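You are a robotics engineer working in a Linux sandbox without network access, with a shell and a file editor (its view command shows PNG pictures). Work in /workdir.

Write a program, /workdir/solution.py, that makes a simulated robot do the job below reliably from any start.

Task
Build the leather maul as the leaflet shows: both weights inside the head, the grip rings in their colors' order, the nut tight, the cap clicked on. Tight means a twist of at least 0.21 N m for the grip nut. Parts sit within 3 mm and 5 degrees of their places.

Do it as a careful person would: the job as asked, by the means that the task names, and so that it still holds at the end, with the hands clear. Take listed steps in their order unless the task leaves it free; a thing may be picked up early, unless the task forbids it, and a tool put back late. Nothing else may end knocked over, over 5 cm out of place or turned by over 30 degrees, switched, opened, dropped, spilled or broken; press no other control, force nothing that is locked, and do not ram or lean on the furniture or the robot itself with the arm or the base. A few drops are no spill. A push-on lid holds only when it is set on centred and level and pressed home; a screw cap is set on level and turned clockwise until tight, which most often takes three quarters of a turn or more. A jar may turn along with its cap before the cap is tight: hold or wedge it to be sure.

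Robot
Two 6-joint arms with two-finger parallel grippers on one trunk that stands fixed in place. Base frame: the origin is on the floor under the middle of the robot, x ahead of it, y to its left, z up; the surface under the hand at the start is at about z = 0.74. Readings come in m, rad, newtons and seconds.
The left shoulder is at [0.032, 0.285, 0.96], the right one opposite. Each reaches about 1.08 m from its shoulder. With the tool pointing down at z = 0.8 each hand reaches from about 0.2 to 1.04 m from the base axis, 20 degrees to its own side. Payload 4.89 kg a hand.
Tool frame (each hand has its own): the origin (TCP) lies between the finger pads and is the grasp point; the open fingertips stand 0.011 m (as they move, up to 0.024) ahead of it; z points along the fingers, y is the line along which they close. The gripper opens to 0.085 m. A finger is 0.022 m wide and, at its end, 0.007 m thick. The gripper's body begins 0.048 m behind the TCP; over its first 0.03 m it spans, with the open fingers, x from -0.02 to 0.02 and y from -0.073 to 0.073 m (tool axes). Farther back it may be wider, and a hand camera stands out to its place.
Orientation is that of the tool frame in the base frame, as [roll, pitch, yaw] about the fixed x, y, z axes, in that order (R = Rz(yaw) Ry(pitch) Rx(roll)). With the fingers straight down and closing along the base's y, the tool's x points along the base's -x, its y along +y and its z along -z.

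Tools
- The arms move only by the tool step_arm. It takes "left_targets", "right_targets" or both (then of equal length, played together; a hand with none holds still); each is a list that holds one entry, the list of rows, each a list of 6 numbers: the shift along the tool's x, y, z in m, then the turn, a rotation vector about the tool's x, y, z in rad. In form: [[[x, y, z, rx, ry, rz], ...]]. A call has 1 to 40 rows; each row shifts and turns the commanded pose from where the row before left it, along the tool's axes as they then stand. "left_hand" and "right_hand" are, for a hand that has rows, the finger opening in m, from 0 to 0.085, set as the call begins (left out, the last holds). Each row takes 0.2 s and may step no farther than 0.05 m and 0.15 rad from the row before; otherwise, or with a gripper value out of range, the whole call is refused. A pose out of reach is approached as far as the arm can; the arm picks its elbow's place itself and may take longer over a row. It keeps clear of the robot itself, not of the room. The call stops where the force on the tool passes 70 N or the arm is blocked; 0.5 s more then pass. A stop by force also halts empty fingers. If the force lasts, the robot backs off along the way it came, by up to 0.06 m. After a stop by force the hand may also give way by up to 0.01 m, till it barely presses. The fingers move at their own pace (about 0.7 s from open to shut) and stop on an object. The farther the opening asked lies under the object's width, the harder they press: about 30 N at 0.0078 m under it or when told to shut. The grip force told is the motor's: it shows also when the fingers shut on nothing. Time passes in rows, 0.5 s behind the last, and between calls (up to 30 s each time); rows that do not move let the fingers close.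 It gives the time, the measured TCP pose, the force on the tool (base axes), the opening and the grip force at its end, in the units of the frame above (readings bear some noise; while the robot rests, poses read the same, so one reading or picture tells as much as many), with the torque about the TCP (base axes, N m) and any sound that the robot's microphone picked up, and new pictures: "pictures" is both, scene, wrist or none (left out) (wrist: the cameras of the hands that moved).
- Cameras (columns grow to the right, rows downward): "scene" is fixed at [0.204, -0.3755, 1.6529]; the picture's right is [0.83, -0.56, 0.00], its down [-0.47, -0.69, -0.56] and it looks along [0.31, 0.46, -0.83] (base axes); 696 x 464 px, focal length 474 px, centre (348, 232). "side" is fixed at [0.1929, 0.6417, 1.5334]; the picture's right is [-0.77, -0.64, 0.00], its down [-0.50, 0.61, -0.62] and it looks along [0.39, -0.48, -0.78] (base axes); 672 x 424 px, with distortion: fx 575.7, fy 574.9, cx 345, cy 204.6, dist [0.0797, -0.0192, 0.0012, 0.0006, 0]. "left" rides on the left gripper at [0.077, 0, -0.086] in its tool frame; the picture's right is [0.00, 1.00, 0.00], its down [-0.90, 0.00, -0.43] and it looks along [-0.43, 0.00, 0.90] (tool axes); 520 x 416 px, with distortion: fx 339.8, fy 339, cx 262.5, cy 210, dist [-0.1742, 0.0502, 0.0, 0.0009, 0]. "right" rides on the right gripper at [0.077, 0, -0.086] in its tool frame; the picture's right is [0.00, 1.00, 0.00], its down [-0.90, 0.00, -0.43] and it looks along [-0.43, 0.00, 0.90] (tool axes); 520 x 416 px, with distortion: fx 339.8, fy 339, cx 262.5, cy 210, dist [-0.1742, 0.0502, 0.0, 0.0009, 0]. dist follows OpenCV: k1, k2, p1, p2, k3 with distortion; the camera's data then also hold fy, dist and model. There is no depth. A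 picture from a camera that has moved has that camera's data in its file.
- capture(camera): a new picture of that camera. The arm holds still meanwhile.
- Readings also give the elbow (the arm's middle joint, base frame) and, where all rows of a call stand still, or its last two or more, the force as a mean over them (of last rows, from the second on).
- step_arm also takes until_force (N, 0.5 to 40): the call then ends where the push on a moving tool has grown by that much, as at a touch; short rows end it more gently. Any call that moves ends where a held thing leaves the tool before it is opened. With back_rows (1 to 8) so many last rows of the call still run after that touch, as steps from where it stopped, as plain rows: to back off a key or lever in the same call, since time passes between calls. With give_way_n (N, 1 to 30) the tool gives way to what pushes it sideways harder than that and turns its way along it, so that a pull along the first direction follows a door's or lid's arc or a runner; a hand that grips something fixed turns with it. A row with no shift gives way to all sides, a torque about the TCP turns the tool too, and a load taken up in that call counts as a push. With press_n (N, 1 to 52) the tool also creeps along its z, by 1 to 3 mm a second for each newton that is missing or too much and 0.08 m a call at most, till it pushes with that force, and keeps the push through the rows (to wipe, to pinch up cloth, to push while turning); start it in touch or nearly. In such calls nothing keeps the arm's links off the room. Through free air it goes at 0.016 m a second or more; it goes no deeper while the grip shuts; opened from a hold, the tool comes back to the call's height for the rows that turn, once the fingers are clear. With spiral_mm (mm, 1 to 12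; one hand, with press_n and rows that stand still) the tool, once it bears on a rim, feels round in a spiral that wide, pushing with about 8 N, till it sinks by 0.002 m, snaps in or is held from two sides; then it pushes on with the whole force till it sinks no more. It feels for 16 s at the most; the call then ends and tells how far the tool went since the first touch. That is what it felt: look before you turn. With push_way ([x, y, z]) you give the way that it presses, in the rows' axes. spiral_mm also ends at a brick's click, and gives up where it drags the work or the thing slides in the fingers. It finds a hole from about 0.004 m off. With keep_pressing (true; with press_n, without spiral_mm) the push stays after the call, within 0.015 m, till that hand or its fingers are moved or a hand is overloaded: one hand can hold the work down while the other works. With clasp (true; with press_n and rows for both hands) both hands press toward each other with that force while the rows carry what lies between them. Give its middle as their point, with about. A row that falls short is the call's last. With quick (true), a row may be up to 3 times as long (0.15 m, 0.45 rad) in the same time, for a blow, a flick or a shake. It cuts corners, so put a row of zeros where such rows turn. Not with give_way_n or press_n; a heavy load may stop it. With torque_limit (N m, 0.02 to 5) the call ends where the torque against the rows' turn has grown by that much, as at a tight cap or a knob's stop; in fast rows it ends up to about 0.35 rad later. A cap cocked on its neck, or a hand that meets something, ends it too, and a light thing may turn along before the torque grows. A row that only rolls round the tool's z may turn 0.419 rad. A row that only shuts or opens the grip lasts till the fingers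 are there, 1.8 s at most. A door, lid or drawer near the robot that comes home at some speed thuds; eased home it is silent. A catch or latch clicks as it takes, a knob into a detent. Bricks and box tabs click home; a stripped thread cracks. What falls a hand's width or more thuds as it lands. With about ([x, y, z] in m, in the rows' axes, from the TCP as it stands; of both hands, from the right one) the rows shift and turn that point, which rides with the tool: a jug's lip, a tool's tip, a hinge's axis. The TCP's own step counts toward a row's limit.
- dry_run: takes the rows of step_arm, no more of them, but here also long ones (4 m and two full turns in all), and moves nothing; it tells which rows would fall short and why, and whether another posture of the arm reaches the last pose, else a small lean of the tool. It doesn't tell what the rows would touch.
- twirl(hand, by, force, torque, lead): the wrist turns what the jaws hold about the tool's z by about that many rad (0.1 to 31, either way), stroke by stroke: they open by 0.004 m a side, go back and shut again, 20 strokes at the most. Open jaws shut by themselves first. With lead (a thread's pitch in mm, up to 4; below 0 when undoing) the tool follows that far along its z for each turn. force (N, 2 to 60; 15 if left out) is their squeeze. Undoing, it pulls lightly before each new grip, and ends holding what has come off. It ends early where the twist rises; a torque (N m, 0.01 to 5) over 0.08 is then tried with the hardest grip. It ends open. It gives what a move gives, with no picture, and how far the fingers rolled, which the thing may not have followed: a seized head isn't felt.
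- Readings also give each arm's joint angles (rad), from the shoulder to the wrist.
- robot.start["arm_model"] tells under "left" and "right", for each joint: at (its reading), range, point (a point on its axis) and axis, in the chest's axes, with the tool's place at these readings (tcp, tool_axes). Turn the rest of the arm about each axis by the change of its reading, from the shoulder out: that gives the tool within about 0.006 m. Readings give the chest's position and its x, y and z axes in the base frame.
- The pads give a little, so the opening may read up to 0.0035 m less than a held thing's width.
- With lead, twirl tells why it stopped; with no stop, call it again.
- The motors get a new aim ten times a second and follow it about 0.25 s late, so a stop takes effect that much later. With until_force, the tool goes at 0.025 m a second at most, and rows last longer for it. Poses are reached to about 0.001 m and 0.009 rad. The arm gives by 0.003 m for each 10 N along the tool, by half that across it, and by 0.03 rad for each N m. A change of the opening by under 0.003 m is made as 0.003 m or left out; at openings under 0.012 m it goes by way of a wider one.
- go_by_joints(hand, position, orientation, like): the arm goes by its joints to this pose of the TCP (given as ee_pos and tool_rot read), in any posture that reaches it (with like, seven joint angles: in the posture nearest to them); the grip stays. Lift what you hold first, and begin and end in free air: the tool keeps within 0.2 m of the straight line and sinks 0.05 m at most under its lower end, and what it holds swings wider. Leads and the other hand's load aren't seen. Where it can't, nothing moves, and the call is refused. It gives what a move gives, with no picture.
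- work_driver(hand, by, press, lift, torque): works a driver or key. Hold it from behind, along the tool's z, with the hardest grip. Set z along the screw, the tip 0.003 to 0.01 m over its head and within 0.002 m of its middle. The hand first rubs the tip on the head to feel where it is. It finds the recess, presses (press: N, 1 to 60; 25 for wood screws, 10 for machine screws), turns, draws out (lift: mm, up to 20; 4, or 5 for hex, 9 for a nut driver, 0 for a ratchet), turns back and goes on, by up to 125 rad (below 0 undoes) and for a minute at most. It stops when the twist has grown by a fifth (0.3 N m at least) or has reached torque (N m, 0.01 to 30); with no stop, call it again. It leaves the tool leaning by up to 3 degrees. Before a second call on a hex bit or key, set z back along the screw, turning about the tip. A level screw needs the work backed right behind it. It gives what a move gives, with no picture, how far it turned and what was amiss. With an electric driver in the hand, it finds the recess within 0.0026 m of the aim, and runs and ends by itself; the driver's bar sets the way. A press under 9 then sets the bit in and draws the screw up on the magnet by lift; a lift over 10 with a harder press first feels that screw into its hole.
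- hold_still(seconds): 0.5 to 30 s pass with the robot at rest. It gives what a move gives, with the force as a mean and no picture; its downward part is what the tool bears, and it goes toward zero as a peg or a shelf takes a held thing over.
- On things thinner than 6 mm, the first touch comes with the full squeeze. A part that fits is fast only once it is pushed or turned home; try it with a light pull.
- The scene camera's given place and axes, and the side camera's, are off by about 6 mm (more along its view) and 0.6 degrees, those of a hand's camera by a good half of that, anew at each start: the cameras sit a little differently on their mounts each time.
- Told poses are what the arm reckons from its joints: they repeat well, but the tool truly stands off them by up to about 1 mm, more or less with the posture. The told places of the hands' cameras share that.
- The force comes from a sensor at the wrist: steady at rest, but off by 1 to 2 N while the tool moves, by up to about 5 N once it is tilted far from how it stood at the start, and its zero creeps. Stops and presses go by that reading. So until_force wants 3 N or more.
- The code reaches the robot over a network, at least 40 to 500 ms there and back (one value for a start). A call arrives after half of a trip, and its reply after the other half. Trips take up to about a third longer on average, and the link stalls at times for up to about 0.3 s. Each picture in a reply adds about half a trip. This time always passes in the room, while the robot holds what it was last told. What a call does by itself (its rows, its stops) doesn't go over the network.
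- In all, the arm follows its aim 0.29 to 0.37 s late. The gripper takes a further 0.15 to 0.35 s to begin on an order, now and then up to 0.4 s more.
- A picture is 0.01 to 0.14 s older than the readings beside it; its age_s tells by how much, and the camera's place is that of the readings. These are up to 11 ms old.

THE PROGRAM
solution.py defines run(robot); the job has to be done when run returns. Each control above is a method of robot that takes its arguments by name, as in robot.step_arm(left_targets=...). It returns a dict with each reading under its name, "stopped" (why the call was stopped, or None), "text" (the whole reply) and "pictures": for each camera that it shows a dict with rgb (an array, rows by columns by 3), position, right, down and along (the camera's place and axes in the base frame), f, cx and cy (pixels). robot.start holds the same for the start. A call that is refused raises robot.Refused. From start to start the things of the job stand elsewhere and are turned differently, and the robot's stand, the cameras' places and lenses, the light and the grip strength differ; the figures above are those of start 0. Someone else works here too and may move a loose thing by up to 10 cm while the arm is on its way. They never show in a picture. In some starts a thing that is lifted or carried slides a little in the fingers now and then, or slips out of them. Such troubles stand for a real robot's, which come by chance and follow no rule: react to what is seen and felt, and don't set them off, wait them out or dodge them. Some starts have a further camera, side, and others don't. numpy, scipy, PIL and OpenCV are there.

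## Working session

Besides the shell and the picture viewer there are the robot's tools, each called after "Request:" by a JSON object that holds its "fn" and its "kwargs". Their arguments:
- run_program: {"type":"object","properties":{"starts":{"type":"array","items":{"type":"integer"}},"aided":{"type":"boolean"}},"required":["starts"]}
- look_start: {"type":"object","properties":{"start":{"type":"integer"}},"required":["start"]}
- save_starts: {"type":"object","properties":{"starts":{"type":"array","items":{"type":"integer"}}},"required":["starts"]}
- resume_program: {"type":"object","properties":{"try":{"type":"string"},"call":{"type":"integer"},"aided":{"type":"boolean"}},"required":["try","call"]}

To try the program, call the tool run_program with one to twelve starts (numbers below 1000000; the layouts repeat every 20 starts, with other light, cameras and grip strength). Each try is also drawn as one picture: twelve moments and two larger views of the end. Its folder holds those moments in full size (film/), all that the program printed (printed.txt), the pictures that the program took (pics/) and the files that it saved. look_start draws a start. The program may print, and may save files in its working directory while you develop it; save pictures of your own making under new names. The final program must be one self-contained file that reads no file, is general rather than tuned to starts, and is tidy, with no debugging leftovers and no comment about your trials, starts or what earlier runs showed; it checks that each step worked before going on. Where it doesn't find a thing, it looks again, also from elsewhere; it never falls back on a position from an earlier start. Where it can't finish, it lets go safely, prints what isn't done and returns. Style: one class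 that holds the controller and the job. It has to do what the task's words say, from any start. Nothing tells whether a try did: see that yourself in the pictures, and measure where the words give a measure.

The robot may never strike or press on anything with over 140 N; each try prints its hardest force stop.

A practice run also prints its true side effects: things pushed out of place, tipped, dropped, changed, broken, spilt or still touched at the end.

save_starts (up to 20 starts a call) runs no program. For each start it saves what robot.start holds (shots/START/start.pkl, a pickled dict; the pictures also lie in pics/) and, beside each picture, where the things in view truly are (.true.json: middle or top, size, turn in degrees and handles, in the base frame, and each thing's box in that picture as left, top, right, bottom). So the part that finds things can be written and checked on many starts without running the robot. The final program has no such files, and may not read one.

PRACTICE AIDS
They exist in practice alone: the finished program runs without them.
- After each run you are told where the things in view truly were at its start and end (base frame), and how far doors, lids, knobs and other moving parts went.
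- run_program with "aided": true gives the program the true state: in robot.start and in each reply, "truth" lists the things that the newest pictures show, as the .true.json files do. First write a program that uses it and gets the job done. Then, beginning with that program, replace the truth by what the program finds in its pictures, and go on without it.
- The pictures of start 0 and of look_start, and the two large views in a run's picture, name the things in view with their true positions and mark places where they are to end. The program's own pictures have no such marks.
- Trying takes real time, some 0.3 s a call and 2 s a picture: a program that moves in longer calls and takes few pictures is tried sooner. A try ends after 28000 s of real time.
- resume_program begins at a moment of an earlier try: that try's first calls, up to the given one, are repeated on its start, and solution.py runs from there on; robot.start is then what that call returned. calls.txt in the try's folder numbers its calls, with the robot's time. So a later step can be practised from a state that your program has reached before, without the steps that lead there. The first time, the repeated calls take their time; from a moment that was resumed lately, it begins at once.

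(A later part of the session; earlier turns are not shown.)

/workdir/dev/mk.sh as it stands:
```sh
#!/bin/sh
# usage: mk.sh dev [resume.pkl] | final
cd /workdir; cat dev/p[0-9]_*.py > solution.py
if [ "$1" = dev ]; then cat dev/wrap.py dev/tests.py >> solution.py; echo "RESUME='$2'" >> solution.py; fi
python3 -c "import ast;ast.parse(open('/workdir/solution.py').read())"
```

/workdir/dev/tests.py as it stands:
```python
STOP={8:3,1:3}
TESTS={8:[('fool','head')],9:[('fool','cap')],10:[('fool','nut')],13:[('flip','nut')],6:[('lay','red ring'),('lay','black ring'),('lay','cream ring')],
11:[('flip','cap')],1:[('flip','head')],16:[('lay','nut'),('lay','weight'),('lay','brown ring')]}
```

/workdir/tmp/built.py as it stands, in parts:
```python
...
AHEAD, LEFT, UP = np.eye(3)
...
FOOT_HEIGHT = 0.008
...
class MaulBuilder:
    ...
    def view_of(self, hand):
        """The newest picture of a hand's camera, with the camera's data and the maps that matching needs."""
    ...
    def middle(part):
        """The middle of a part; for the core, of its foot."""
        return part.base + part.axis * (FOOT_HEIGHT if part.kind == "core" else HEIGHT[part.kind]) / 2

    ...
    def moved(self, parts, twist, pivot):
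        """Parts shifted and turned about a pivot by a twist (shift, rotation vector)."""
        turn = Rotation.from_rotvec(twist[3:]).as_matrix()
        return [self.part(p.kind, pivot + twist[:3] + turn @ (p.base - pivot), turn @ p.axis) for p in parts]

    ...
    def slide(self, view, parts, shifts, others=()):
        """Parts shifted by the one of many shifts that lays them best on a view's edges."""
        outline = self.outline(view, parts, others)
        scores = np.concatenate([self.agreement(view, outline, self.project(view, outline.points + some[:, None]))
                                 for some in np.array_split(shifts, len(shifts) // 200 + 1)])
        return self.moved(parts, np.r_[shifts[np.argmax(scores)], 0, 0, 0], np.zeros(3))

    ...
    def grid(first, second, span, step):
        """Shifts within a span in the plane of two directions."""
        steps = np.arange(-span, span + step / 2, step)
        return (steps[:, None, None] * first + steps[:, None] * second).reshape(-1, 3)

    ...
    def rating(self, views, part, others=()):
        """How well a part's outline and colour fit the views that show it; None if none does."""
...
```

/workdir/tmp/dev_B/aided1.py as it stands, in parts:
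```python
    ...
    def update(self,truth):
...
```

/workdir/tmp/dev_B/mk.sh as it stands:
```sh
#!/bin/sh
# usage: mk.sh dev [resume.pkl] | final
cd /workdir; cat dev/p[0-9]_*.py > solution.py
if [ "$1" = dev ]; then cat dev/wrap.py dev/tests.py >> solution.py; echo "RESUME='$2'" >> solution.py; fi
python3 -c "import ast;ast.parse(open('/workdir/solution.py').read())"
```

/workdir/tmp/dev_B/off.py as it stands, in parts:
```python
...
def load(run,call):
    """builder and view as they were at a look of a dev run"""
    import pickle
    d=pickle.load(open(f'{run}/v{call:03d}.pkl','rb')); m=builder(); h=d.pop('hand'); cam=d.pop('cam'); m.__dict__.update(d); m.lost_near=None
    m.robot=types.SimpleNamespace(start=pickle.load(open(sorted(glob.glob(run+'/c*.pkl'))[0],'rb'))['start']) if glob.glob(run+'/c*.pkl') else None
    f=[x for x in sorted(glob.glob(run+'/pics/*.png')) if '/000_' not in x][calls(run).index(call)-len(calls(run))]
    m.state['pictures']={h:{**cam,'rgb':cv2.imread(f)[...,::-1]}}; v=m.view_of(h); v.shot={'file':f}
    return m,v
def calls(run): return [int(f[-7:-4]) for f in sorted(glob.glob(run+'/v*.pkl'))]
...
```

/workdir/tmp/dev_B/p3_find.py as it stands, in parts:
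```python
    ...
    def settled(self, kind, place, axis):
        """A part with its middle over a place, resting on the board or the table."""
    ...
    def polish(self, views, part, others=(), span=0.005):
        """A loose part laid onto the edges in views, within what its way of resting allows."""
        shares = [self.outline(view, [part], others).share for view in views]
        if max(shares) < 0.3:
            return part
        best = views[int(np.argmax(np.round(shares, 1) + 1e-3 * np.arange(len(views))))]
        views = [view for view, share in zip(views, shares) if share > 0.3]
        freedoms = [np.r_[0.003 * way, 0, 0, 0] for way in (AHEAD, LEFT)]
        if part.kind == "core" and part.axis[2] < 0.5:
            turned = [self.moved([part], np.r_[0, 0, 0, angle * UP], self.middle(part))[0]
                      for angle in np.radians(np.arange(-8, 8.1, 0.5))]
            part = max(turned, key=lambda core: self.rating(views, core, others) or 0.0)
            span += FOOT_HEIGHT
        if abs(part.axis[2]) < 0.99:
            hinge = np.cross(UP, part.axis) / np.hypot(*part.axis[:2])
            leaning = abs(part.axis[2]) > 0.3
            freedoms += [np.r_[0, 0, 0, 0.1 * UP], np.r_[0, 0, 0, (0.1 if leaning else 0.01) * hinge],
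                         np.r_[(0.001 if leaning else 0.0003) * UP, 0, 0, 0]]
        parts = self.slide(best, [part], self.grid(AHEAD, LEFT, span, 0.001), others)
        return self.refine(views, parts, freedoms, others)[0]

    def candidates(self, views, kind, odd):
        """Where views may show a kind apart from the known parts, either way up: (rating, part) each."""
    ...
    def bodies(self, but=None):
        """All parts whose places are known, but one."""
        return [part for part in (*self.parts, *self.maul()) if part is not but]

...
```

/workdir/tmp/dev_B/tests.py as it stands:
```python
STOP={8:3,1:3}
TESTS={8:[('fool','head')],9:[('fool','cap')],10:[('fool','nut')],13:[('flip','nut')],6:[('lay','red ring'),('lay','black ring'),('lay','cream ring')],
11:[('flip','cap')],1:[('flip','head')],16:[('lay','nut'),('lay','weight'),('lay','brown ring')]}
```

View /workdir/tmp/nutpics.png

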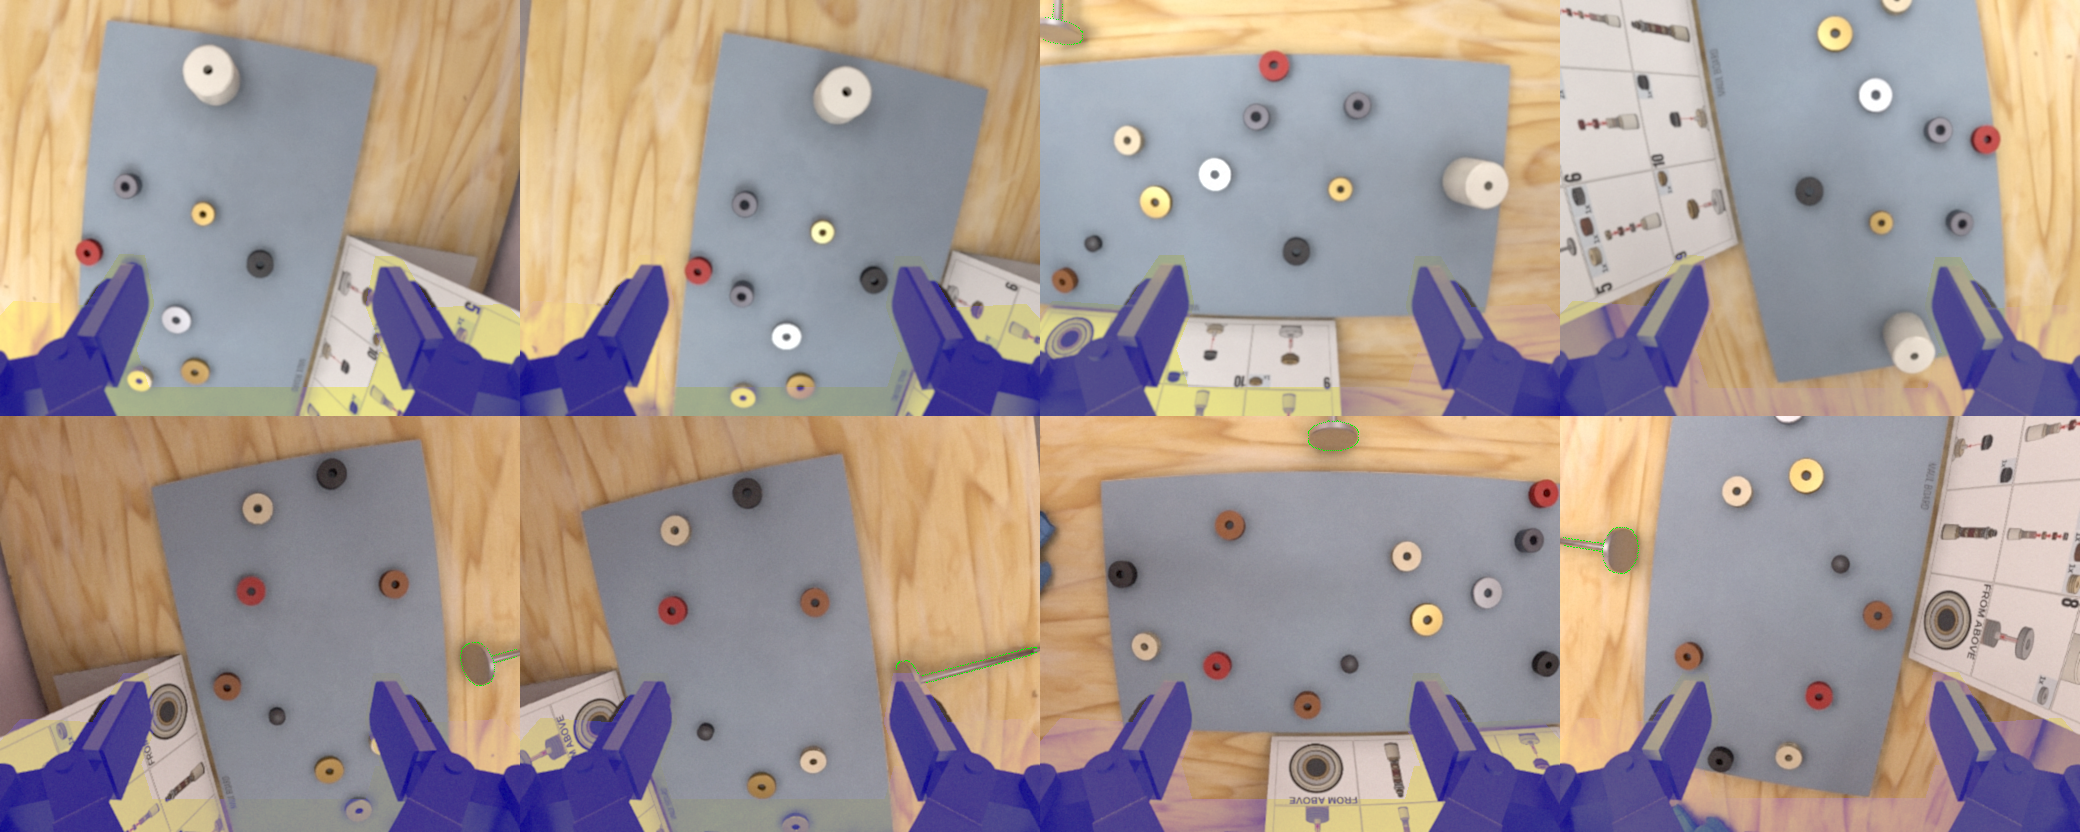

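```bash
cd /workdir; cat > tmp/core8.py <<'EOF'
import sys,re,pickle,copy,time; sys.path.insert(0,'dev')
from off import *
rng=np.random.default_rng(0)
for r,n in (('runs/016_start67',8),('runs/015_start47',6),('runs/013_start27',6)):
    cs=calls(r); sv=cs[:n]
    m,_=load(r,cs[n]); m.held={}; m.built=0; views=[]; 
    for c in sv:
        mm,v=load(r,c); m.state=mm.state; views.append(m.view_of(v.hand))
    m.core=None; t0=time.time(); C=sorted(m.candidates(views,'core',True),key=lambda x:-x[0]); print(r,f'{time.time()-t0:.0f}s',[round(float(c[0]),2) for c in C])
    close=[m.view_of(v.hand) for c in cs[n:n+2] for mm,v in [load(r,c)] if not m.__dict__.update(state=mm.state)]
    for name,vs in (('survey',views),('close1',close[:1]),('close2',close[1:])):
        out=[]
        for i in range(10):
            a=np.pi+rng.uniform(-.09,.09); p=m.settled('core',np.array([0.545,-0.1435,0])+rng.uniform(-.004,.004,3),np.array([np.cos(a),np.sin(a),0]))
            t0=time.time(); p=m.polish(vs,p,m.parts); out.append(m.rating(vs,p,m.parts) or 0)
        print('  ',name,np.sort(out),f'{time.time()-t0:.1f}s')
EOF
OMP_NUM_THREADS=1 python3 tmp/core8.py > tmp/w0.txt 2>&1 &
sleep 3; python3 - <<'EOF'
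def sub(f,a,b):
    s=open(f).read(); assert s.count(a)==1,(f,a,s.count(a)); open(f,'w').write(s.replace(a,b))
sub('dev/p3_find.py','''            turned = [self.moved([part], np.r_[0, 0, 0, angle * UP], self.middle(part))[0]
                      for angle in np.radians(np.arange(-8, 8.1, 0.5))]
            part = max(turned, key=lambda core: self.rating(views, core, others) or 0.0)
            span += FOOT_HEIGHT
''','''            shifts = self.grid(AHEAD, LEFT, span + FOOT_HEIGHT, 0.001)
            turned = [self.moved([part], np.r_[0, 0, 0, angle * UP], self.middle(part))
                      for angle in np.radians(np.arange(-8, 9))]
            part = max((self.slide(best, cores, shifts, others)[0] for cores in turned),
                       key=lambda core: self.rating(views, core, others) or 0.0)
''')
EOF
OMP_NUM_THREADS=1 python3 tmp/core8.py > tmp/w1.txt 2>&1; wait; cat tmp/w0.txt tmp/w1.txt
```

```text
runs/016_start67 61s [0.24, 0.22, 0.17, 0.11, 0.02, 0.01, 0.01]
   survey [0.09 0.09 0.12 0.25 0.31 0.31 0.35 0.35 0.37 0.38] 0.7s
   close1 [0.16 0.24 0.24 0.26 0.27 0.27 0.28 0.29 0.3  0.43] 0.3s
   close2 [0.15 0.18 0.22 0.25 0.32 0.36 0.43 0.47 0.52 0.53] 0.2s
runs/015_start47 42s [0.51, 0.43]
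   survey [0.32 0.35 0.4  0.42 0.42 0.43 0.44 0.51 0.51 0.52] 0.3s
   close1 [0.19 0.27 0.28 0.3  0.3  0.3  0.37 0.38 0.38 0.42] 0.2s
   close2 [0.18 0.2  0.2  0.26 0.27 0.32 0.32 0.32 0.33 0.41] 0.3s
runs/013_start27 46s [0.46, 0.33]
   survey [0.21 0.28 0.32 0.33 0.34 0.39 0.46 0.46 0.46 0.46] 0.3s
   close1 [0.21 0.26 0.26 0.27 0.27 0.28 0.29 0.31 0.34 0.37] 0.2s
   close2 [0.19 0.22 0.23 0.25 0.28 0.32 0.33 0.38 0.38 0.38] 0.2s
runs/016_start67 58s [0.41, 0.41, 0.18, 0.17, 0.02, 0.01, 0.01]
   survey [0.38 0.39 0.4  0.4  0.41 0.41 0.41 0.41 0.41 0.42] 0.7s
   close1 [0.41 0.42 0.42 0.43 0.44 0.44 0.45 0.45 0.46 0.46] 1.7s
   close2 [0.44 0.47 0.52 0.53 0.53 0.53 0.53 0.53 0.53 0.54] 1.0s
runs/015_start47 43s [0.51, 0.43]
   survey [0.51 0.51 0.51 0.51 0.51 0.51 0.51 0.51 0.51 0.52] 0.5s
   close1 [0.38 0.39 0.39 0.4  0.41 0.42 0.42 0.43 0.43 0.44] 1.5s
   close2 [0.33 0.36 0.37 0.39 0.42 0.46 0.48 0.48 0.51 0.52] 0.9s
runs/013_start27 43s [0.46, 0.43]
   survey [0.46 0.46 0.46 0.46 0.46 0.46 0.47 0.47 0.47 0.48] 0.5s
   close1 [0.37 0.41 0.41 0.41 0.41 0.41 0.41 0.41 0.41 0.41] 1.4s
   close2 [0.33 0.33 0.35 0.36 0.36 0.36 0.36 0.38 0.38 0.42] 0.7s
```

```bash
cd /workdir; cat runs/015_start57/printed.txt | head -5 | cut -c1-400; sh dev/mk.sh final; python3 dev/lint.py; cp solution.py dev/final_B.py; diff dev/final_A.py solution.py
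```

```text
1676 lines
31c31
<     "weight": ((5.4, 0.9), (6.3, 0), (14, 0), (14.9, 0.9), (14.9, 19.1), (14, 20), (6.3, 20), (5.4, 19.1)),
---
>     "weight": ((6.3, 0), (14, 0), (14.9, 0.9), (14.9, 19.1), (14, 20), (6.3, 20)),
45c45
<     "weight": {0: 0.7, 1: 1.0, 2: 0.7, 3: 0.7, 4: 0.7, 5: 0.7, 6: 1.0, 7: 0.7},
---
>     "weight": {0: 1.0, 1: 0.3, 2: 0.3, 3: 0.3, 4: 0.3, 5: 1.0},
74a75,77
> # The ratings at which a part counts as found at all, and as plainly upright.
> LEAST_RATING = 0.39
> PLAIN_RATING = {"core": LEAST_RATING, "weight": 0.52, "cap": 0.7}
86,87c89,91
< NUT_TORQUE = 0.33
< LEAST_TWIST = 0.23
---
> NUT_BOSS_RIMS = (0.0046, 0.008)
> NUT_TORQUE = 0.3
> LEAST_TWIST = 0.21
103c107
< ATTEMPTS = 7
---
> ATTEMPTS = 10
743a748,751
>     def turned_over(self, part):
>         """A part end for end in its place."""
>         return self.settled(part.kind, self.middle(part), -part.axis)
> 
813,816c821,825
<             turned = [self.moved([part], np.r_[0, 0, 0, angle * UP], self.middle(part))[0]
<                       for angle in np.radians(np.arange(-8, 8.1, 0.5))]
<             part = max(turned, key=lambda core: self.rating(views, core, others) or 0.0)
<             span += FOOT_HEIGHT
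---
>             shifts = self.grid(AHEAD, LEFT, span + FOOT_HEIGHT, 0.001)
>             turned = [self.moved([part], np.r_[0, 0, 0, angle * UP], self.middle(part))
>                       for angle in np.radians(np.arange(-8, 9))]
>             part = max((self.slide(best, cores, shifts, others)[0] for cores in turned),
>                        key=lambda core: self.rating(views, core, others) or 0.0)
834c843
<             tried += [self.settled(kind, self.middle(part), -part.axis) for part in tried]
---
>             tried += [self.turned_over(part) for part in tried]
839c848
<         """Finds wanted kinds in views, upright ones first; gives back the kinds that it did not find."""
---
>         """Finds wanted kinds in views, plainly upright ones first; gives back the kinds that it did not find."""
845c854
<                 enough = 0.39 if odd or part.kind == "core" else 0.52
---
>                 enough = LEAST_RATING if odd else PLAIN_RATING.get(part.kind, 0.6)
851a861,885
>     def boss_shows(self, view, nut):
>         """Whether a close view shows the boss of the underside on top of a nut that was taken for upright."""
>         angles = np.linspace(0, 2 * np.pi, 32, endpoint=False)[:, None]
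>         outward = np.cos(angles) * AHEAD + np.sin(angles) * LEFT
>         tops = nut.base + HEIGHT["nut"] * UP + self.grid(AHEAD, LEFT, 0.004, 0.0003)[:, None]
>         rim = self.traced(view, tops.mean(axis=0) + NUT_BOSS_RIMS[1] * outward, np.cross(UP, outward), np.ones(32))
>         scores = [self.agreement(view, rim, self.project(view, tops + radius * outward)) for radius in NUT_BOSS_RIMS]
>         return np.min(scores, axis=0).max() > 0.33
> 
>     def other_way(self, view, part):
>         """A small part as a close view shows it, if it plainly rests otherwise than was thought; else None."""
>         others, upright = self.bodies(part), part.axis[2] > 0.99
>         seen = self.polish([view], part, others)
>         rating = self.rating([view], seen, others)
>         if part.kind == "core" or rating is None:
>             return None
>         if upright and part.kind == "nut" and self.boss_shows(view, seen):
>             return self.turned_over(seen)
>         axes, lead = [-UP] if upright and part.kind in ("head", "cap") else [], 0.03
>         if rating < 0.45:
>             axes, lead = [UP, *axes, *self.odd_axes(part.kind, part.base)], 0.1
>         ways = [self.polish([view], self.settled(part.kind, self.middle(part), axis), others) for axis in axes]
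>         ratings = [self.rating([view], way, others) or 0.0 for way in ways]
>         return ways[np.argmax(ratings)] if max([0.0, *ratings]) > max(rating + lead, LEAST_RATING) else None
> 
1341a1376,1380
>             otherwise = self.other_way(view, part)
>             if otherwise:
>                 self.forget(part)
>                 self.enter(otherwise)
>                 raise Trouble(f"the {part.kind} rests otherwise than it seemed to")
1379c1418,1423
<             leans = (0, 15, 30, -15, 45) if part.axis[2] > 0.99 else (20, 0, 35, -20, -35, 45, -45, 55)
---
>             if part.axis[2] > 0.99:
>                 leans = (0, 15, 30, -15, 45)
>             elif part.axis[2] > 0.3 or part.kind == "core":
>                 leans = (20, 0, 35, -20, -35, 45, -45, 55)
>             else:
>                 leans = (45, -45, 20, 0, -20)
1542,1549c1586,1612
<         try:
<             self.call(self.robot.twirl, hand=hand, by=4 * np.pi, force=15, torque=NUT_TORQUE, lead=THREAD_LEAD_MM)
<         except Trouble:
<             return 0.0
<         if "rose to the torque" in self.state["text"]:
<             return NUT_TORQUE
<         slipped = re.search(r"at about ([\d.]+) N m", self.state["text"])
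<         return float(slipped.group(1)) if slipped else 0.0
---
>         with suppress(Trouble):
>             for _ in range(2):
>                 self.call(self.robot.twirl, hand=hand, by=2 * np.pi, force=15, torque=NUT_TORQUE, lead=THREAD_LEAD_MM)
>                 if "rose to the torque" in self.state["text"]:
>                     return NUT_TORQUE
>                 slipped = re.search(r"at about ([\d.]+) N m", self.state["text"])
>                 if slipped:
>                     return float(slipped.group(1))
>         return 0.0
> 
>     def pull_tight(self, hand):
>         """Turns the nut on in small steps under the hardest grip; tells the greatest twist that it bore at rest."""
>         rest, twist = self.state[hand + "_wrist_torque"][2], 0.0
>         self.set_opening(hand, 0.0)
>         for _ in range(24):
>             if twist >= NUT_TORQUE or self.command(hand, np.outer([1, 0, 0], [0, 0, 0, 0, 0, 0.07])):
>                 break
>             twist = max(twist, self.state[hand + "_wrist_torque"][2] - rest)
>         return twist
> 
>     def work_nut(self, hand, stroke):
>         """Takes a hand down to the nut, works a stroke on it and sees where that leaves it; tells the twist."""
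>         if self.feel(hand, [self.nut_grasp()], force=6):
>             raise Trouble("the fingers met something beside the nut")
>         twist = stroke(hand)
>         self.measure_nut(hand)
>         return twist
1552c1615
<         """Turns the nut till it is seen down on the pommel disc and has resisted with enough twist."""
---
>         """Turns the nut till it is down and bears the twist aimed at or, if the pads slip, the least one twice."""
1554,1562c1617,1625
<         for _ in range(8):
<             pose = self.nut_grasp()
<             if self.feel(hand, [pose], force=6):
<                 raise Trouble("the fingers met something beside the nut")
<             twist = self.twirl(hand)
<             self.measure_nut(hand)
<             if twist >= LEAST_TWIST and self.nut_height < THREAD_END + 0.0025:
<                 self.tight = True
<                 return
---
>         passed = 0
>         for _ in range(10):
>             twist = self.work_nut(hand, self.twirl)
>             if self.nut_height < THREAD_END + 0.0025:
>                 borne = self.work_nut(hand, self.pull_tight)
>                 passed += max(twist, borne) >= LEAST_TWIST
>                 if borne >= NUT_TORQUE or passed > 1:
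>                     self.tight = True
>                     return
```

```bash
cd /workdir && cmp solution.py dev/final_B.py && wc -l solution.py && python3 dev/lint.py; grep -n "def other_way" -A 45 solution.py
```

```text
1675 solution.py
1676 lines
870:    def other_way(self, view, part):
871-        """A small part as a close view shows it, if it plainly rests otherwise than was thought; else None."""
872-        others, upright = self.bodies(part), part.axis[2] > 0.99
873-        seen = self.polish([view], part, others)
874-        rating = self.rating([view], seen, others)
875-        if part.kind == "core" or rating is None:
876-            return None
877-        if upright and part.kind == "nut" and self.boss_shows(view, seen):
878-            return self.turned_over(seen)
879-        axes, lead = [-UP] if upright and part.kind in ("head", "cap") else [], 0.03
880-        if rating < 0.45:
881-            axes, lead = [UP, *axes, *self.odd_axes(part.kind, part.base)], 0.1
882-        ways = [self.polish([view], self.settled(part.kind, self.middle(part), axis), others) for axis in axes]
883-        ratings = [self.rating([view], way, others) or 0.0 for way in ways]
884-        return ways[np.argmax(ratings)] if max([0.0, *ratings]) > max(rating + lead, LEAST_RATING) else None
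885-
886-    def enter(self, part):
887-        if part.kind == "core":
888-            self.core = part
889-        else:
890-            self.parts.append(part)
891-
892-    def bodies(self, but=None):
893-        """All parts whose places are known, but one."""
894-        return [part for part in (*self.parts, *self.maul()) if part is not but]
895-
896-    def maul(self, more=0):
897-        """The core and the parts on it, with so many more of the next ones."""
898-        if self.core is None:
899-            return []
900-        return [self.core, *(self.seated(index) for index in range(self.built + more))]
901-
902-    def seat(self, index):
903-        """How high over the core's underside the part with this index in the order belongs."""
904-        if ORDER[index] == "cap":
905-            return HEIGHT["core"] - CAP_DEPTH
906-        if ORDER[index] == "nut":
907-            return self.nut_height
908-        below = [kind for kind in ORDER[:index] if kind != "weight" or index < 2]
909-        return FOOT_HEIGHT + sum(HEIGHT[kind] for kind in below)
910-
911-    def seated(self, index):
912-        return self.part(ORDER[index], self.on_rod(self.seat(index)))
913-
914-    def in_tool(self, part, place, axes):
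915-        """A part as it lies in a tool's frame."""
```

```bash
cd /workdir && grep -ln "def other_way" dev/p*_*.py && grep -n "other_way" solution.py && cat dev/mk.sh && sed -n 835,870p solution.py
```

```text
dev/p3_find.py
870:    def other_way(self, view, part):
1376:            otherwise = self.other_way(view, part)
#!/bin/sh
# usage: mk.sh dev [resume.pkl] | final
cd /workdir; cat dev/p[0-9]_*.py > solution.py
if [ "$1" = dev ]; then cat dev/wrap.py dev/tests.py >> solution.py; echo "RESUME='$2'" >> solution.py; fi
python3 -c "import ast;ast.parse(open('/workdir/solution.py').read())"
        """Where views may show a kind apart from the known parts, either way up: (rating, part) each."""
        known, tried = self.bodies(), []
        guesses = [guess for view in views for way in {False, odd} for guess in self.guesses(view, kind, way, known)]
        for _, part in sorted(guesses, key=lambda guess: -guess[0]):
            if len(tried) < 10 and not any(np.linalg.norm(part.base - other.base) < 0.006
                                           and part.axis @ other.axis > 0.99 for other in tried):
                tried.append(part)
        if kind in ONE_WAY_UP and kind != "core":
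            tried += [self.turned_over(part) for part in tried]
        parts = [self.polish(views, part, known) for part in tried]
        return [(self.rating(views, part, known) or 0.0, part) for part in parts]

    def take_stock(self, views, wanted):
        """Finds wanted kinds in views, plainly upright ones first; gives back the kinds that it did not find."""
        wanted = list(wanted)
        for odd in (False, True):
            rated = [pair for kind in sorted(set(wanted)) for pair in self.candidates(views, kind, odd)]
            for rating, part in sorted(rated, key=lambda pair: -pair[0]):
                doubtful = not odd and abs(self.board_margin(part.base)) < 0.008
                enough = LEAST_RATING if odd else PLAIN_RATING.get(part.kind, 0.6)
                if (rating > enough and not doubtful and part.kind in wanted
                        and not any(self.overlap(part, other) for other in self.bodies())):
                    wanted.remove(part.kind)
                    self.enter(part)
        return wanted

    def boss_shows(self, view, nut):
        """Whether a close view shows the boss of the underside on top of a nut that was taken for upright."""
        angles = np.linspace(0, 2 * np.pi, 32, endpoint=False)[:, None]
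        outward = np.cos(angles) * AHEAD + np.sin(angles) * LEFT
        tops = nut.base + HEIGHT["nut"] * UP + self.grid(AHEAD, LEFT, 0.004, 0.0003)[:, None]
        rim = self.traced(view, tops.mean(axis=0) + NUT_BOSS_RIMS[1] * outward, np.cross(UP, outward), np.ones(32))
        scores = [self.agreement(view, rim, self.project(view, tops + radius * outward)) for radius in NUT_BOSS_RIMS]
        return np.min(scores, axis=0).max() > 0.33

    def other_way(self, view, part):
```

```bash
cd /workdir && python3 - <<'E'
p='dev/p3_find.py'
s=open(p).read()
old='''        """A small part as a close view shows it, if it plainly rests otherwise than was thought; else None."""
        others, upright = self.bodies(part), part.axis[2] > 0.99
        seen = self.polish([view], part, others)
        rating = self.rating([view], seen, others)
        if part.kind == "core" or rating is None:
            return None
'''
new='''        """A loose part as a close view shows it, if it plainly rests otherwise than was thought; else None."""
        if part.kind == "core":
            return None
        others, upright = self.bodies(part), part.axis[2] > 0.99
        seen = self.polish([view], part, others)
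        rating = self.rating([view], seen, others)
        if rating is None:
            return None
'''
assert old in s
open(p,'w').write(s.replace(old,new))
E
sh dev/mk.sh final && python3 dev/lint.py && diff solution.py dev/final_B.py; cp solution.py dev/final_C.py; cat solution.py | sed -n 1,420p
```

```text
1678 lines
871,873c871
<         """A loose part as a close view shows it, if it plainly rests otherwise than was thought; else None."""
<         if part.kind == "core":
<             return None
---
>         """A small part as a close view shows it, if it plainly rests otherwise than was thought; else None."""
877c875
<         if rating is None:
---
>         if part.kind == "core" or rating is None:
"""Builds the leather maul: weights, head, collar, grip rings, pommel disc, nut and cap."""

import re
from collections import Counter
from contextlib import suppress
from functools import cache
from types import SimpleNamespace

import cv2
import numpy as np
from numpy.lib.stride_tricks import sliding_window_view
from scipy import ndimage
from scipy.optimize import least_squares
from scipy.spatial.distance import cdist
from scipy.spatial.transform import Rotation

AHEAD, LEFT, UP = np.eye(3)
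HANDS = ("left", "right")
SIDE = {"left": 1.0, "right": -1.0}

ORDER = ("weight", "weight", "head", "collar",
         "black ring", "brown ring", "cream ring", "red ring",
         "red ring", "cream ring", "brown ring", "black ring",
         "pommel", "nut", "cap")

# The section of each kind of part as (radius, height) in mm, from its underside round to its top.
RING = ((5.4, 0), (16.85, 0.1), (16.85, 13.2), (5.4, 13.33))
SECTIONS = {
    "core": ((0, 0), (28, 0), (28, 7.2), (27.2, 8), (5, 8), (5, 190), (4, 192), (4, 201), (3, 202),
             (3, 221), (2.2, 222), (0, 222)),
    "weight": ((6.3, 0), (14, 0), (14.9, 0.9), (14.9, 19.1), (14, 20), (6.3, 20)),
    "head": ((16, 0), (26, 0), (27.8, 1.8), (25.5, 58.2), (23.5, 60), (5.3, 60)),
    "collar": ((6.1, 0), (19.1, 0), (19.8, 0.7), (19.8, 9.2), (19.1, 10), (6.1, 10)),
    "black ring": RING,
    "brown ring": RING,
    "cream ring": RING,
    "red ring": RING,
    "pommel": ((6.2, 0), (18.8, 0), (19.3, 0.5), (19.2, 8.8), (18.4, 10), (6.2, 10)),
    "nut": ((4.6, 0), (9, 0), (13.8, 5), (13.9, 13.8), (12.9, 15), (4.6, 15)),
    "cap": ((3, 0), (10.4, 0), (10.9, 0.5), (11, 10.1), (9.4, 12.9), (6, 15.1), (0, 16)),
}
# How plainly a corner of a section shows where both its sides face the camera, by its index.
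CREASES = {
    "core": {3: 0.5, 10: 0.5},
    "weight": {0: 1.0, 1: 0.3, 2: 0.3, 3: 0.3, 4: 0.3, 5: 1.0},
    "head": {0: 1.0, 1: 0.3, 4: 0.3, 5: 1.0},
    "collar": {0: 1.0, 1: 0.4, 4: 0.4, 5: 1.0},
    "black ring": {0: 0.4, 1: 0.1, 2: 0.1, 3: 0.4},
    "brown ring": {0: 1.0, 1: 0.4, 2: 0.4, 3: 1.0},
    "cream ring": {0: 1.0, 1: 0.4, 2: 0.4, 3: 1.0},
    "red ring": {0: 1.0, 1: 0.4, 2: 0.4, 3: 1.0},
    "pommel": {0: 1.0, 1: 0.5, 4: 0.5, 5: 1.0},
    "nut": {0: 1.0, 1: 0.5, 4: 0.5, 5: 1.0},
    "cap": {0: 0.4},
}
# Colours are logs of green, of red over green and of blue over green: the board's, how far it varies
# within one camera, and the range of each kind's against the board's.
BOARD_TINT = np.array([4.9, -0.03, 0.07])
BOARD_SPREAD = np.array([0.5, 0.07, 0.09])
BRASS = ((-1.0, 0.05, -0.9), (0.75, 0.55, -0.35))
BRIGHT_STEEL = ((-0.8, 0.0, -0.15), (0.8, 0.24, -0.03))
COLOURS = {
    "core": BRIGHT_STEEL,
    "weight": ((-0.8, 0.08, -0.04), (0.3, 0.17, 0.04)),
    "head": ((0.1, 0.05, -0.2), (0.85, 0.16, -0.09)),
    "collar": BRASS,
    "black ring": ((-1.8, 0.08, -0.16), (-0.8, 0.2, -0.04)),
    "brown ring": ((-1.3, 0.54, -0.7), (-0.4, 0.68, -0.42)),
    "cream ring": ((-0.2, 0.1, -0.36), (0.55, 0.25, -0.26)),
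    "red ring": ((-1.7, 1.0, -0.2), (-0.8, 1.45, -0.08)),
    "pommel": BRIGHT_STEEL,
    "nut": BRASS,
    "cap": ((-1.4, 0.05, -0.1), (-0.25, 0.15, -0.02)),
}
# The ratings at which a part counts as found at all, and as plainly upright.
LEAST_RATING = 0.39
PLAIN_RATING = {"core": LEAST_RATING, "weight": 0.52, "cap": 0.7}
ONE_WAY_UP = ("core", "head", "nut", "cap")
RADIUS = {kind: max(r for r, _ in section) / 1000 for kind, section in SECTIONS.items()}
HEIGHT = {kind: max(h for _, h in section) / 1000 for kind, section in SECTIONS.items()}
FOOT_HEIGHT = 0.008
ROD_RADIUS = 0.005
HEAVY = ("weight", "head", "collar")
GRIP_HEIGHT = {"core": 0.052, "head": 0.033, "cap": 0.004}
THREAD_TOP = 0.2035
THREAD_END = 0.1947
THREAD_LEAD_MM = 1.25
CAP_DEPTH = 0.0085
NUT_BOSS_RIMS = (0.0046, 0.008)
NUT_TORQUE = 0.3
LEAST_TWIST = 0.21

# The middle and the half sizes of the area that the hands look over when they haven't seen the board yet.
WORK_AREA = np.array([[0.7, 0.0], [0.2, 0.5]])
TABLE_HEIGHT = 0.74
BOARD_THICKNESS = 0.012
LEAFLET_LEAN = np.radians(25)
WALL_BEHIND = 0.18

TILE = 56

MAX_OPENING = 0.085
MIN_GAP = 0.006
PLAY = 0.014
HOLD_OPENING = 0.072
MAX_SLIDE = 0.05
ATTEMPTS = 10
YAWS = np.radians(np.arange(-195, 196, 15))
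PALM_EDGE = np.array([0.02, 0.0, -0.048])
BOX_CORNERS = np.array(list(np.ndindex(2, 2, 2)), bool)
HAND_BALLS = np.array([[0, 0, 0, 0.04], [0, 0.035, -0.055, 0.045], [0, -0.035, -0.055, 0.045],
                       [0, 0, -0.1, 0.06], [0.083, 0, -0.098, 0.025]])


class Trouble(Exception):
    """A step did not work; the text says which."""


class MaulBuilder:
    """The controller and the job.

    A hand's pose is (x, y, z, yaw, lean). The fingers always close level; lean is 0 with the
    fingers straight down and grows as the hand tips over with its camera going up.
    A part has a kind, a base (the middle of its underside) and an axis.
    """

    def __init__(self, robot):
        self.robot, self.state = robot, robot.start
        self.eye = {hand: (robot.start["pictures"][hand]["position"] - self.tool(hand)[0]) @ self.tool(hand)[1]
                    for hand in HANDS}
        self.mount, self.board_tint, self.sightings = {}, {}, []
        self.board = SimpleNamespace(top=TABLE_HEIGHT + BOARD_THICKNESS, axes=np.eye(2),
                                     centre=WORK_AREA[0], half=WORK_AREA[1])
        self.core, self.parts, self.held, self.lost_near = None, [], {}, None
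        self.built, self.nut_height, self.tight = 0, THREAD_TOP, False

    # ------------------------------------------------------------------ arms

    @staticmethod
    def axes(pose):
        """The tool's axes, as columns, for a pose."""
        turn = Rotation.from_euler("yz", [pose[4], pose[3]]).as_matrix()
        return turn * [-1.0, 1.0, -1.0]

    @staticmethod
    def shifted(pose, by):
        """The pose moved by a vector."""
        return np.r_[pose[:3] + by, pose[3:]]

    @staticmethod
    def at_height(pose, z):
        return np.r_[pose[:2], z, pose[3:]]

    def tool(self, hand):
        """The measured place and axes of a tool."""
        turn = Rotation.from_euler("xyz", self.state[hand + "_tool_rot"]).as_matrix()
        return np.array(self.state[hand + "_ee_pos"], float), turn

    def pose(self, hand):
        """The measured pose; the joints tell how many whole turns its yaw has made."""
        place, turn = self.tool(hand)
        model = self.robot.start["arm_model"][hand]
        about = (np.arctan2(-model["tool_axes"][1][0], model["tool_axes"][1][1])
                 + (self.joints(hand) - model["at"]) @ np.array(model["axis"])[:, 2])
        yaw = np.arctan2(-turn[0, 1], turn[1, 1])
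        yaw += 2 * np.pi * np.round((about - yaw) / (2 * np.pi))
        return np.r_[place, yaw, np.arctan2(turn[2, 0], -turn[2, 2])]

    def opening(self, hand):
        return self.state[hand + "_opening"]

    @staticmethod
    def between(poses, step, turn):
        """Poses along the legs of a way, no farther apart than step and turn."""
        out = []
        for a, b in zip(poses, poses[1:]):
            need = max(np.linalg.norm(b[:3] - a[:3]) / step, np.linalg.norm(b[3:] - a[3:]) / turn)
            count = int(np.ceil(need - 1e-6))
            out += [a + (b - a) * (i + 1) / count for i in range(count)]
        return out

    def call(self, control, **arguments):
        """Works one of the robot's controls and tells why it stopped, or None. A refusal leaves fresh readings."""
        try:
            self.state = control(**arguments)
        except self.robot.Refused as refusal:
            self.state = self.robot.hold_still(seconds=0.5)
            raise Trouble(str(refusal)) from refusal
        return self.state["stopped"]

    def command(self, hand, rows, opening=None, **options):
        """One call of step_arm; tells why it stopped, or None."""
        options[hand + "_targets"] = [[[float(v) for v in row] for row in rows]]
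        if opening is not None:
            options[hand + "_hand"] = float(np.clip(opening, 0.0, MAX_OPENING))
        return self.call(self.robot.step_arm, **options)

    def move(self, hand, way, opening=None, step=0.045, **options):
        """Moves through the poses of a way; tells why it stopped short, or None."""
        place, axes = self.tool(hand)
        rows = []
        for pose in self.between([self.pose(hand), *way], step, 0.13):
            goal = self.axes(pose)
            rows.append(np.r_[axes.T @ (pose[:3] - place), Rotation.from_matrix(axes.T @ goal).as_rotvec()])
            place, axes = pose[:3], goal
        for first in range(0, len(rows), 40):
            stopped = self.command(hand, rows[first:first + 40], opening, **options)
            if stopped:
                return stopped
        return None

    def feel(self, hand, way, force=4.0):
        """Moves slowly through a way till the hand meets something; tells whether it did."""
        return bool(self.move(hand, way, step=0.005, until_force=force))

    def set_opening(self, hand, opening):
        self.command(hand, np.zeros((2, 6)), opening)

    def chain(self, hand, joints):
        """Joint points, joint axes, tool place and tool axes of an arm, in the base frame."""
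        model = self.robot.start["arm_model"][hand]
        turn = np.array(self.robot.start["chest axes"]).T
        shift = np.array(self.robot.start["chest position"])
        turns = Rotation.from_rotvec(np.array(model["axis"]) * (joints - model["at"])[:, None]).as_matrix()
        points, directions = [], []
        for point, axis, own in zip(np.array(model["point"]), np.array(model["axis"]), turns):
            points.append(turn @ point + shift)
            directions.append(turn @ axis)
            turn = turn @ own
            shift = points[-1] - turn @ point
        return (np.array(points), np.array(directions), turn @ model["tcp"] + shift,
                turn @ np.array(model["tool_axes"]).T)

    def joints(self, hand):
        return np.array(self.state[hand + "_joint angles"], float)

    def solve(self, hand, pose, joints, spare=0.2):
        """Joint angles for a pose, found from nearby ones; None if elbow or wrist lack so many rad to spare."""
        goal = self.axes(pose)
        for _ in range(12):
            points, directions, place, axes = self.chain(hand, joints)
            miss = np.r_[pose[:3] - place, Rotation.from_matrix(goal @ axes.T).as_rotvec()]
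            if np.abs(miss).max() < 5e-4:
                break
            jacobian = np.vstack([np.cross(directions, place - points).T, directions.T])
            change = jacobian.T @ np.linalg.solve(jacobian @ jacobian.T + 1e-6 * np.eye(6), miss)
            joints = joints + change * min(1.0, 0.4 / np.abs(change).max())
        else:
            return None
        low, high = np.array(self.robot.start["arm_model"][hand]["range"]).T
        inside = np.all(((joints > low + spare / 3) & (joints < high - spare / 3)) | (low == high))
        return joints if inside and min(joints[3], np.sin(joints[5])) > spare else None

    # ------------------------------------------------------------- clearance

    @staticmethod
    def reach(opening):
        """How far the fingertips stand ahead of the TCP."""
        return np.interp(opening, [0.010, 0.022, 0.035, 0.045, 0.056, 0.071, 0.085],
                         [0.0246, 0.024, 0.023, 0.0217, 0.0196, 0.0162, 0.011])

    def hand_boxes(self, opening):
        """The hand as boxes in the tool frame: low corners, high corners. The two pads come first."""
        half, tip = opening / 2, self.reach(opening)
        fingers = [((-0.011, half, tip - 0.0375), (0.011, half + 0.008, tip)),
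                   ((-0.014, half - 0.002, tip - 0.052), (0.014, half + 0.030, tip - 0.031)),
                   ((-0.019, min(half, 0.5 * half + 0.006), -0.085), (0.019, 0.058 + 0.36 * half, tip - 0.05))]
        boxes = []
        for low, high in fingers:
            boxes += [(low, high), ((low[0], -high[1], low[2]), (high[0], -low[1], high[2]))]
        boxes += [((-0.020, -0.045, -0.100), (0.020, 0.045, -0.048)),
                  ((-0.035, -0.035, -0.140), (0.035, 0.035, -0.098)),
                  ((-0.057, -0.017, -0.118), (-0.030, 0.017, -0.079)),
                  ((0.035, -0.007, -0.125), (0.070, 0.007, -0.098)),
                  ((0.064, -0.014, -0.115), (0.093, 0.014, -0.080)),
                  ((0.090, -0.014, -0.110), (0.102, 0.014, -0.090))]
        boxes = np.array(boxes)
        return boxes[:, 0], boxes[:, 1]

    def arm_balls(self, hand, pose, joints):
        """Balls (x, y, z, radius) that cover the wrist and, given joint angles, the arm."""
        along = self.axes(pose)[:, 2]
        links = [(pose[:3] - 0.135 * along, pose[:3] - 0.275 * along, 0.043)]
        if joints is not None:
            points = self.chain(hand, joints)[0]
            wrist, inward = pose[:3] - 0.242 * along, points[5] - points[4]
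            links += [(wrist, points[5] + 0.2 * (points[5] - wrist), 0.045),
                      (points[5], points[4] - 0.2 * inward, 0.047),
                      (points[4], points[3], 0.052)]
        balls = []
        for a, b, radius in links:
            count = int(np.linalg.norm(b - a) / 0.025) + 2
            balls.append(np.c_[np.linspace(a, b, count), np.full(count, radius)])
        return np.vstack(balls)

    @staticmethod
    def across(axis):
        """Two unit vectors square to an axis (or to each of many) and to each other."""
        first = np.cross(axis, np.where(np.abs(axis[..., :1]) < 0.8, [1.0, 0.0, 0.0], [0.0, 1.0, 0.0]))
        first /= np.linalg.norm(first, axis=-1, keepdims=True)
        return first, np.cross(axis, first)

    def part_points(self, part):
        """Points and balls (x, y, z, radius) over a part's surface."""
        radius, height = RADIUS[part.kind], FOOT_HEIGHT if part.kind == "core" else HEIGHT[part.kind]
        u, v = self.across(part.axis)
        angles = np.linspace(0, 2 * np.pi, int(radius / 0.001), endpoint=False)
        circle = np.outer(np.cos(angles), u) + np.outer(np.sin(angles), v)
        rings = [(radius, h) for h in np.linspace(0, height, int(height / 0.01) + 2)]
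        points = np.vstack([part.base + r * circle + h * part.axis
                            for r, h in [*rings, (radius / 2, 0), (radius / 2, height)]])
        rod = np.arange(HEIGHT[part.kind] - ROD_RADIUS, height, -0.004)
        return np.vstack([np.c_[points, np.zeros(len(points))],
                          np.c_[part.base + np.outer(rod, part.axis), np.full(len(rod), ROD_RADIUS)]])

    def obstacles(self, but=None):
        """Points and balls over all known parts but one."""
        return np.vstack([np.zeros((0, 4)), *[self.part_points(part) for part in self.bodies(but)]])

    def board_margin(self, points):
        """How far inside the board's outline points lie; below 0 outside."""
        local = (np.asarray(points)[..., :2] - self.board.centre) @ self.board.axes
        return np.min(self.board.half - np.abs(local), axis=-1)

    def ground(self, points, slack=0.0):
        """The height of the board or the table under points."""
        return np.where(self.board_margin(points) > -slack, self.board.top, self.board.top - BOARD_THICKNESS)

    def behind(self, points):
        """How far points lie behind the board's far edge."""
        return (points[..., :2] - self.board.centre) @ self.board.axes[:, 0] - self.board.half[0]

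    def back_margin(self, points):
        """How far points stay in front of the leaflet, which leans back behind the board, and the wall."""
        behind = self.behind(points)
        height = np.maximum(points[..., 2] - self.board.top, 0.0)
        return np.minimum(np.sin(LEAFLET_LEAN) * height - np.cos(LEAFLET_LEAN) * behind, WALL_BEHIND - behind)

    def gap(self, hand, pose, opening, obstacles, joints=None, load=None):
        """The room that the hand, its load and, given joint angles, the arm have to spare."""
        axes = self.axes(pose)
        low, high = self.hand_boxes(opening)
        corners = np.where(BOX_CORNERS, high[:, None], low[:, None]) @ axes.T + pose[:3]
        balls = self.arm_balls(hand, pose, joints)
        rest = corners[2:].reshape(-1, 3)
        gaps = [np.min(rest[:, 2] - self.ground(rest, 0.02)) + 0.004,
                np.min(balls[:, 2] - balls[:, 3]) - self.board.top - 0.005]
        if load is not None:
            balls = np.vstack([balls, np.c_[load[:, :3] @ axes.T + pose[:3], load[:, 3]]])
        gaps += [np.min(self.back_margin(corners)), np.min(self.back_margin(balls[:, :3]) - balls[:, 3]) - 0.005]
        near = obstacles[np.linalg.norm(obstacles[:, :3] - pose[:3] + 0.05 * axes[:, 2], axis=1) < 0.17]
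        if len(near):
            local = ((near[:, :3] - pose[:3]) @ axes)[:, None]
            outside = np.linalg.norm(np.maximum(np.maximum(low - local, local - high), 0.0), axis=2)
            spare = (outside - near[:, 3:]).min(axis=0)
            gaps += [2 * spare[:2].min(), spare[2:].min()]
        others = obstacles[obstacles[:, 2] > np.min(balls[:, 2] - balls[:, 3]) - 0.03]
        if len(others):
            gaps.append(np.min(cdist(balls[:, :3], others[:, :3]) - balls[:, 3:] - others[:, 3]) - 0.004)
        if joints is not None:
            other = self.other(hand)
            there = self.pose(other)
            theirs = np.vstack([self.arm_balls(other, there, self.joints(other)), self.hand_balls(there)])
            ours = np.vstack([balls, self.hand_balls(pose)])
            gaps.append(np.min(cdist(ours[:, :3], theirs[:, :3]) - ours[:, 3:] - theirs[:, 3]) - 0.01)
        return min(gaps)

    def pad_height(self, pose, opening):
        """How high over the board or the table the pads stay while they shut from an opening to 0.014 less."""
        points = np.array([(x, side * y, self.reach(width) - back) for width in (opening, opening - 0.014)
                           for y in (width / 2, width / 2 + 0.008) for side in (-1, 1)
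                           for x in np.linspace(-0.011, 0.011, 7) for back in (0.0, 0.007, 0.015)])
        points = points @ self.axes(pose).T + pose[:3]
        return np.min(points[:, 2] - self.ground(points, 0.002))

    def hand_balls(self, pose):
        return np.c_[HAND_BALLS[:, :3] @ self.axes(pose).T + pose[:3], HAND_BALLS[:, 3]]

    @staticmethod
    def other(hand):
        return HANDS[1 - HANDS.index(hand)]

    def way_gap(self, hand, way, opening, obstacles, load=None, start=None):
        """The least room along a way and the joint angles at its end; (-1, None) if the arm can't follow.

        A way may begin nearer the arm's limits than it goes on, so that a hand can leave where it was sent.
        """
        first, joints = start or (self.pose(hand), self.joints(hand))
        least = 1.0
        for count, pose in enumerate(self.between([first, *way], 0.02, 0.12)):
            joints = self.solve(hand, pose, joints, min(0.2 + 0.03 * count, 0.33))
            if joints is None:
                return -1.0, None
            least = min(least, self.gap(hand, pose, opening, obstacles, joints, load))
            if least < 0:
                return least, None
        return least, joints

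    def safe_height(self):
        """A height of the TCP at which a hand passes over the rod."""
        return self.board.top + HEIGHT["core"] + 0.055

    def route(self, hand, goal, opening, obstacles, load=None, start=None):
        """A clear way to a pose, over the rod's height: the way and the joint angles at its end, or None."""
        first, joints = start or (self.pose(hand), self.joints(hand))
        hangs = 0.0 if load is None else -np.min(load[:, :3] @ self.axes(goal)[2]) - 0.025
        height = max(self.safe_height() + max(hangs, 0.0), goal[2])
        rise, over = self.at_height(first, max(height, first[2])), self.at_height(goal, height)
        for pose in self.between([first, rise], 0.04, 0.12):
            joints = self.solve(hand, pose, joints)
            if joints is None:
                return None
        middle = np.r_[(rise[:4] + over[:4]) / 2, 0.0]
        for way in ([over, goal], [middle, over, goal]):
            least, end = self.way_gap(hand, way, opening, obstacles, load, (rise, joints))
            if least >= MIN_GAP:
                return [rise, *way], end
        return None

    def rise(self, hand):
```

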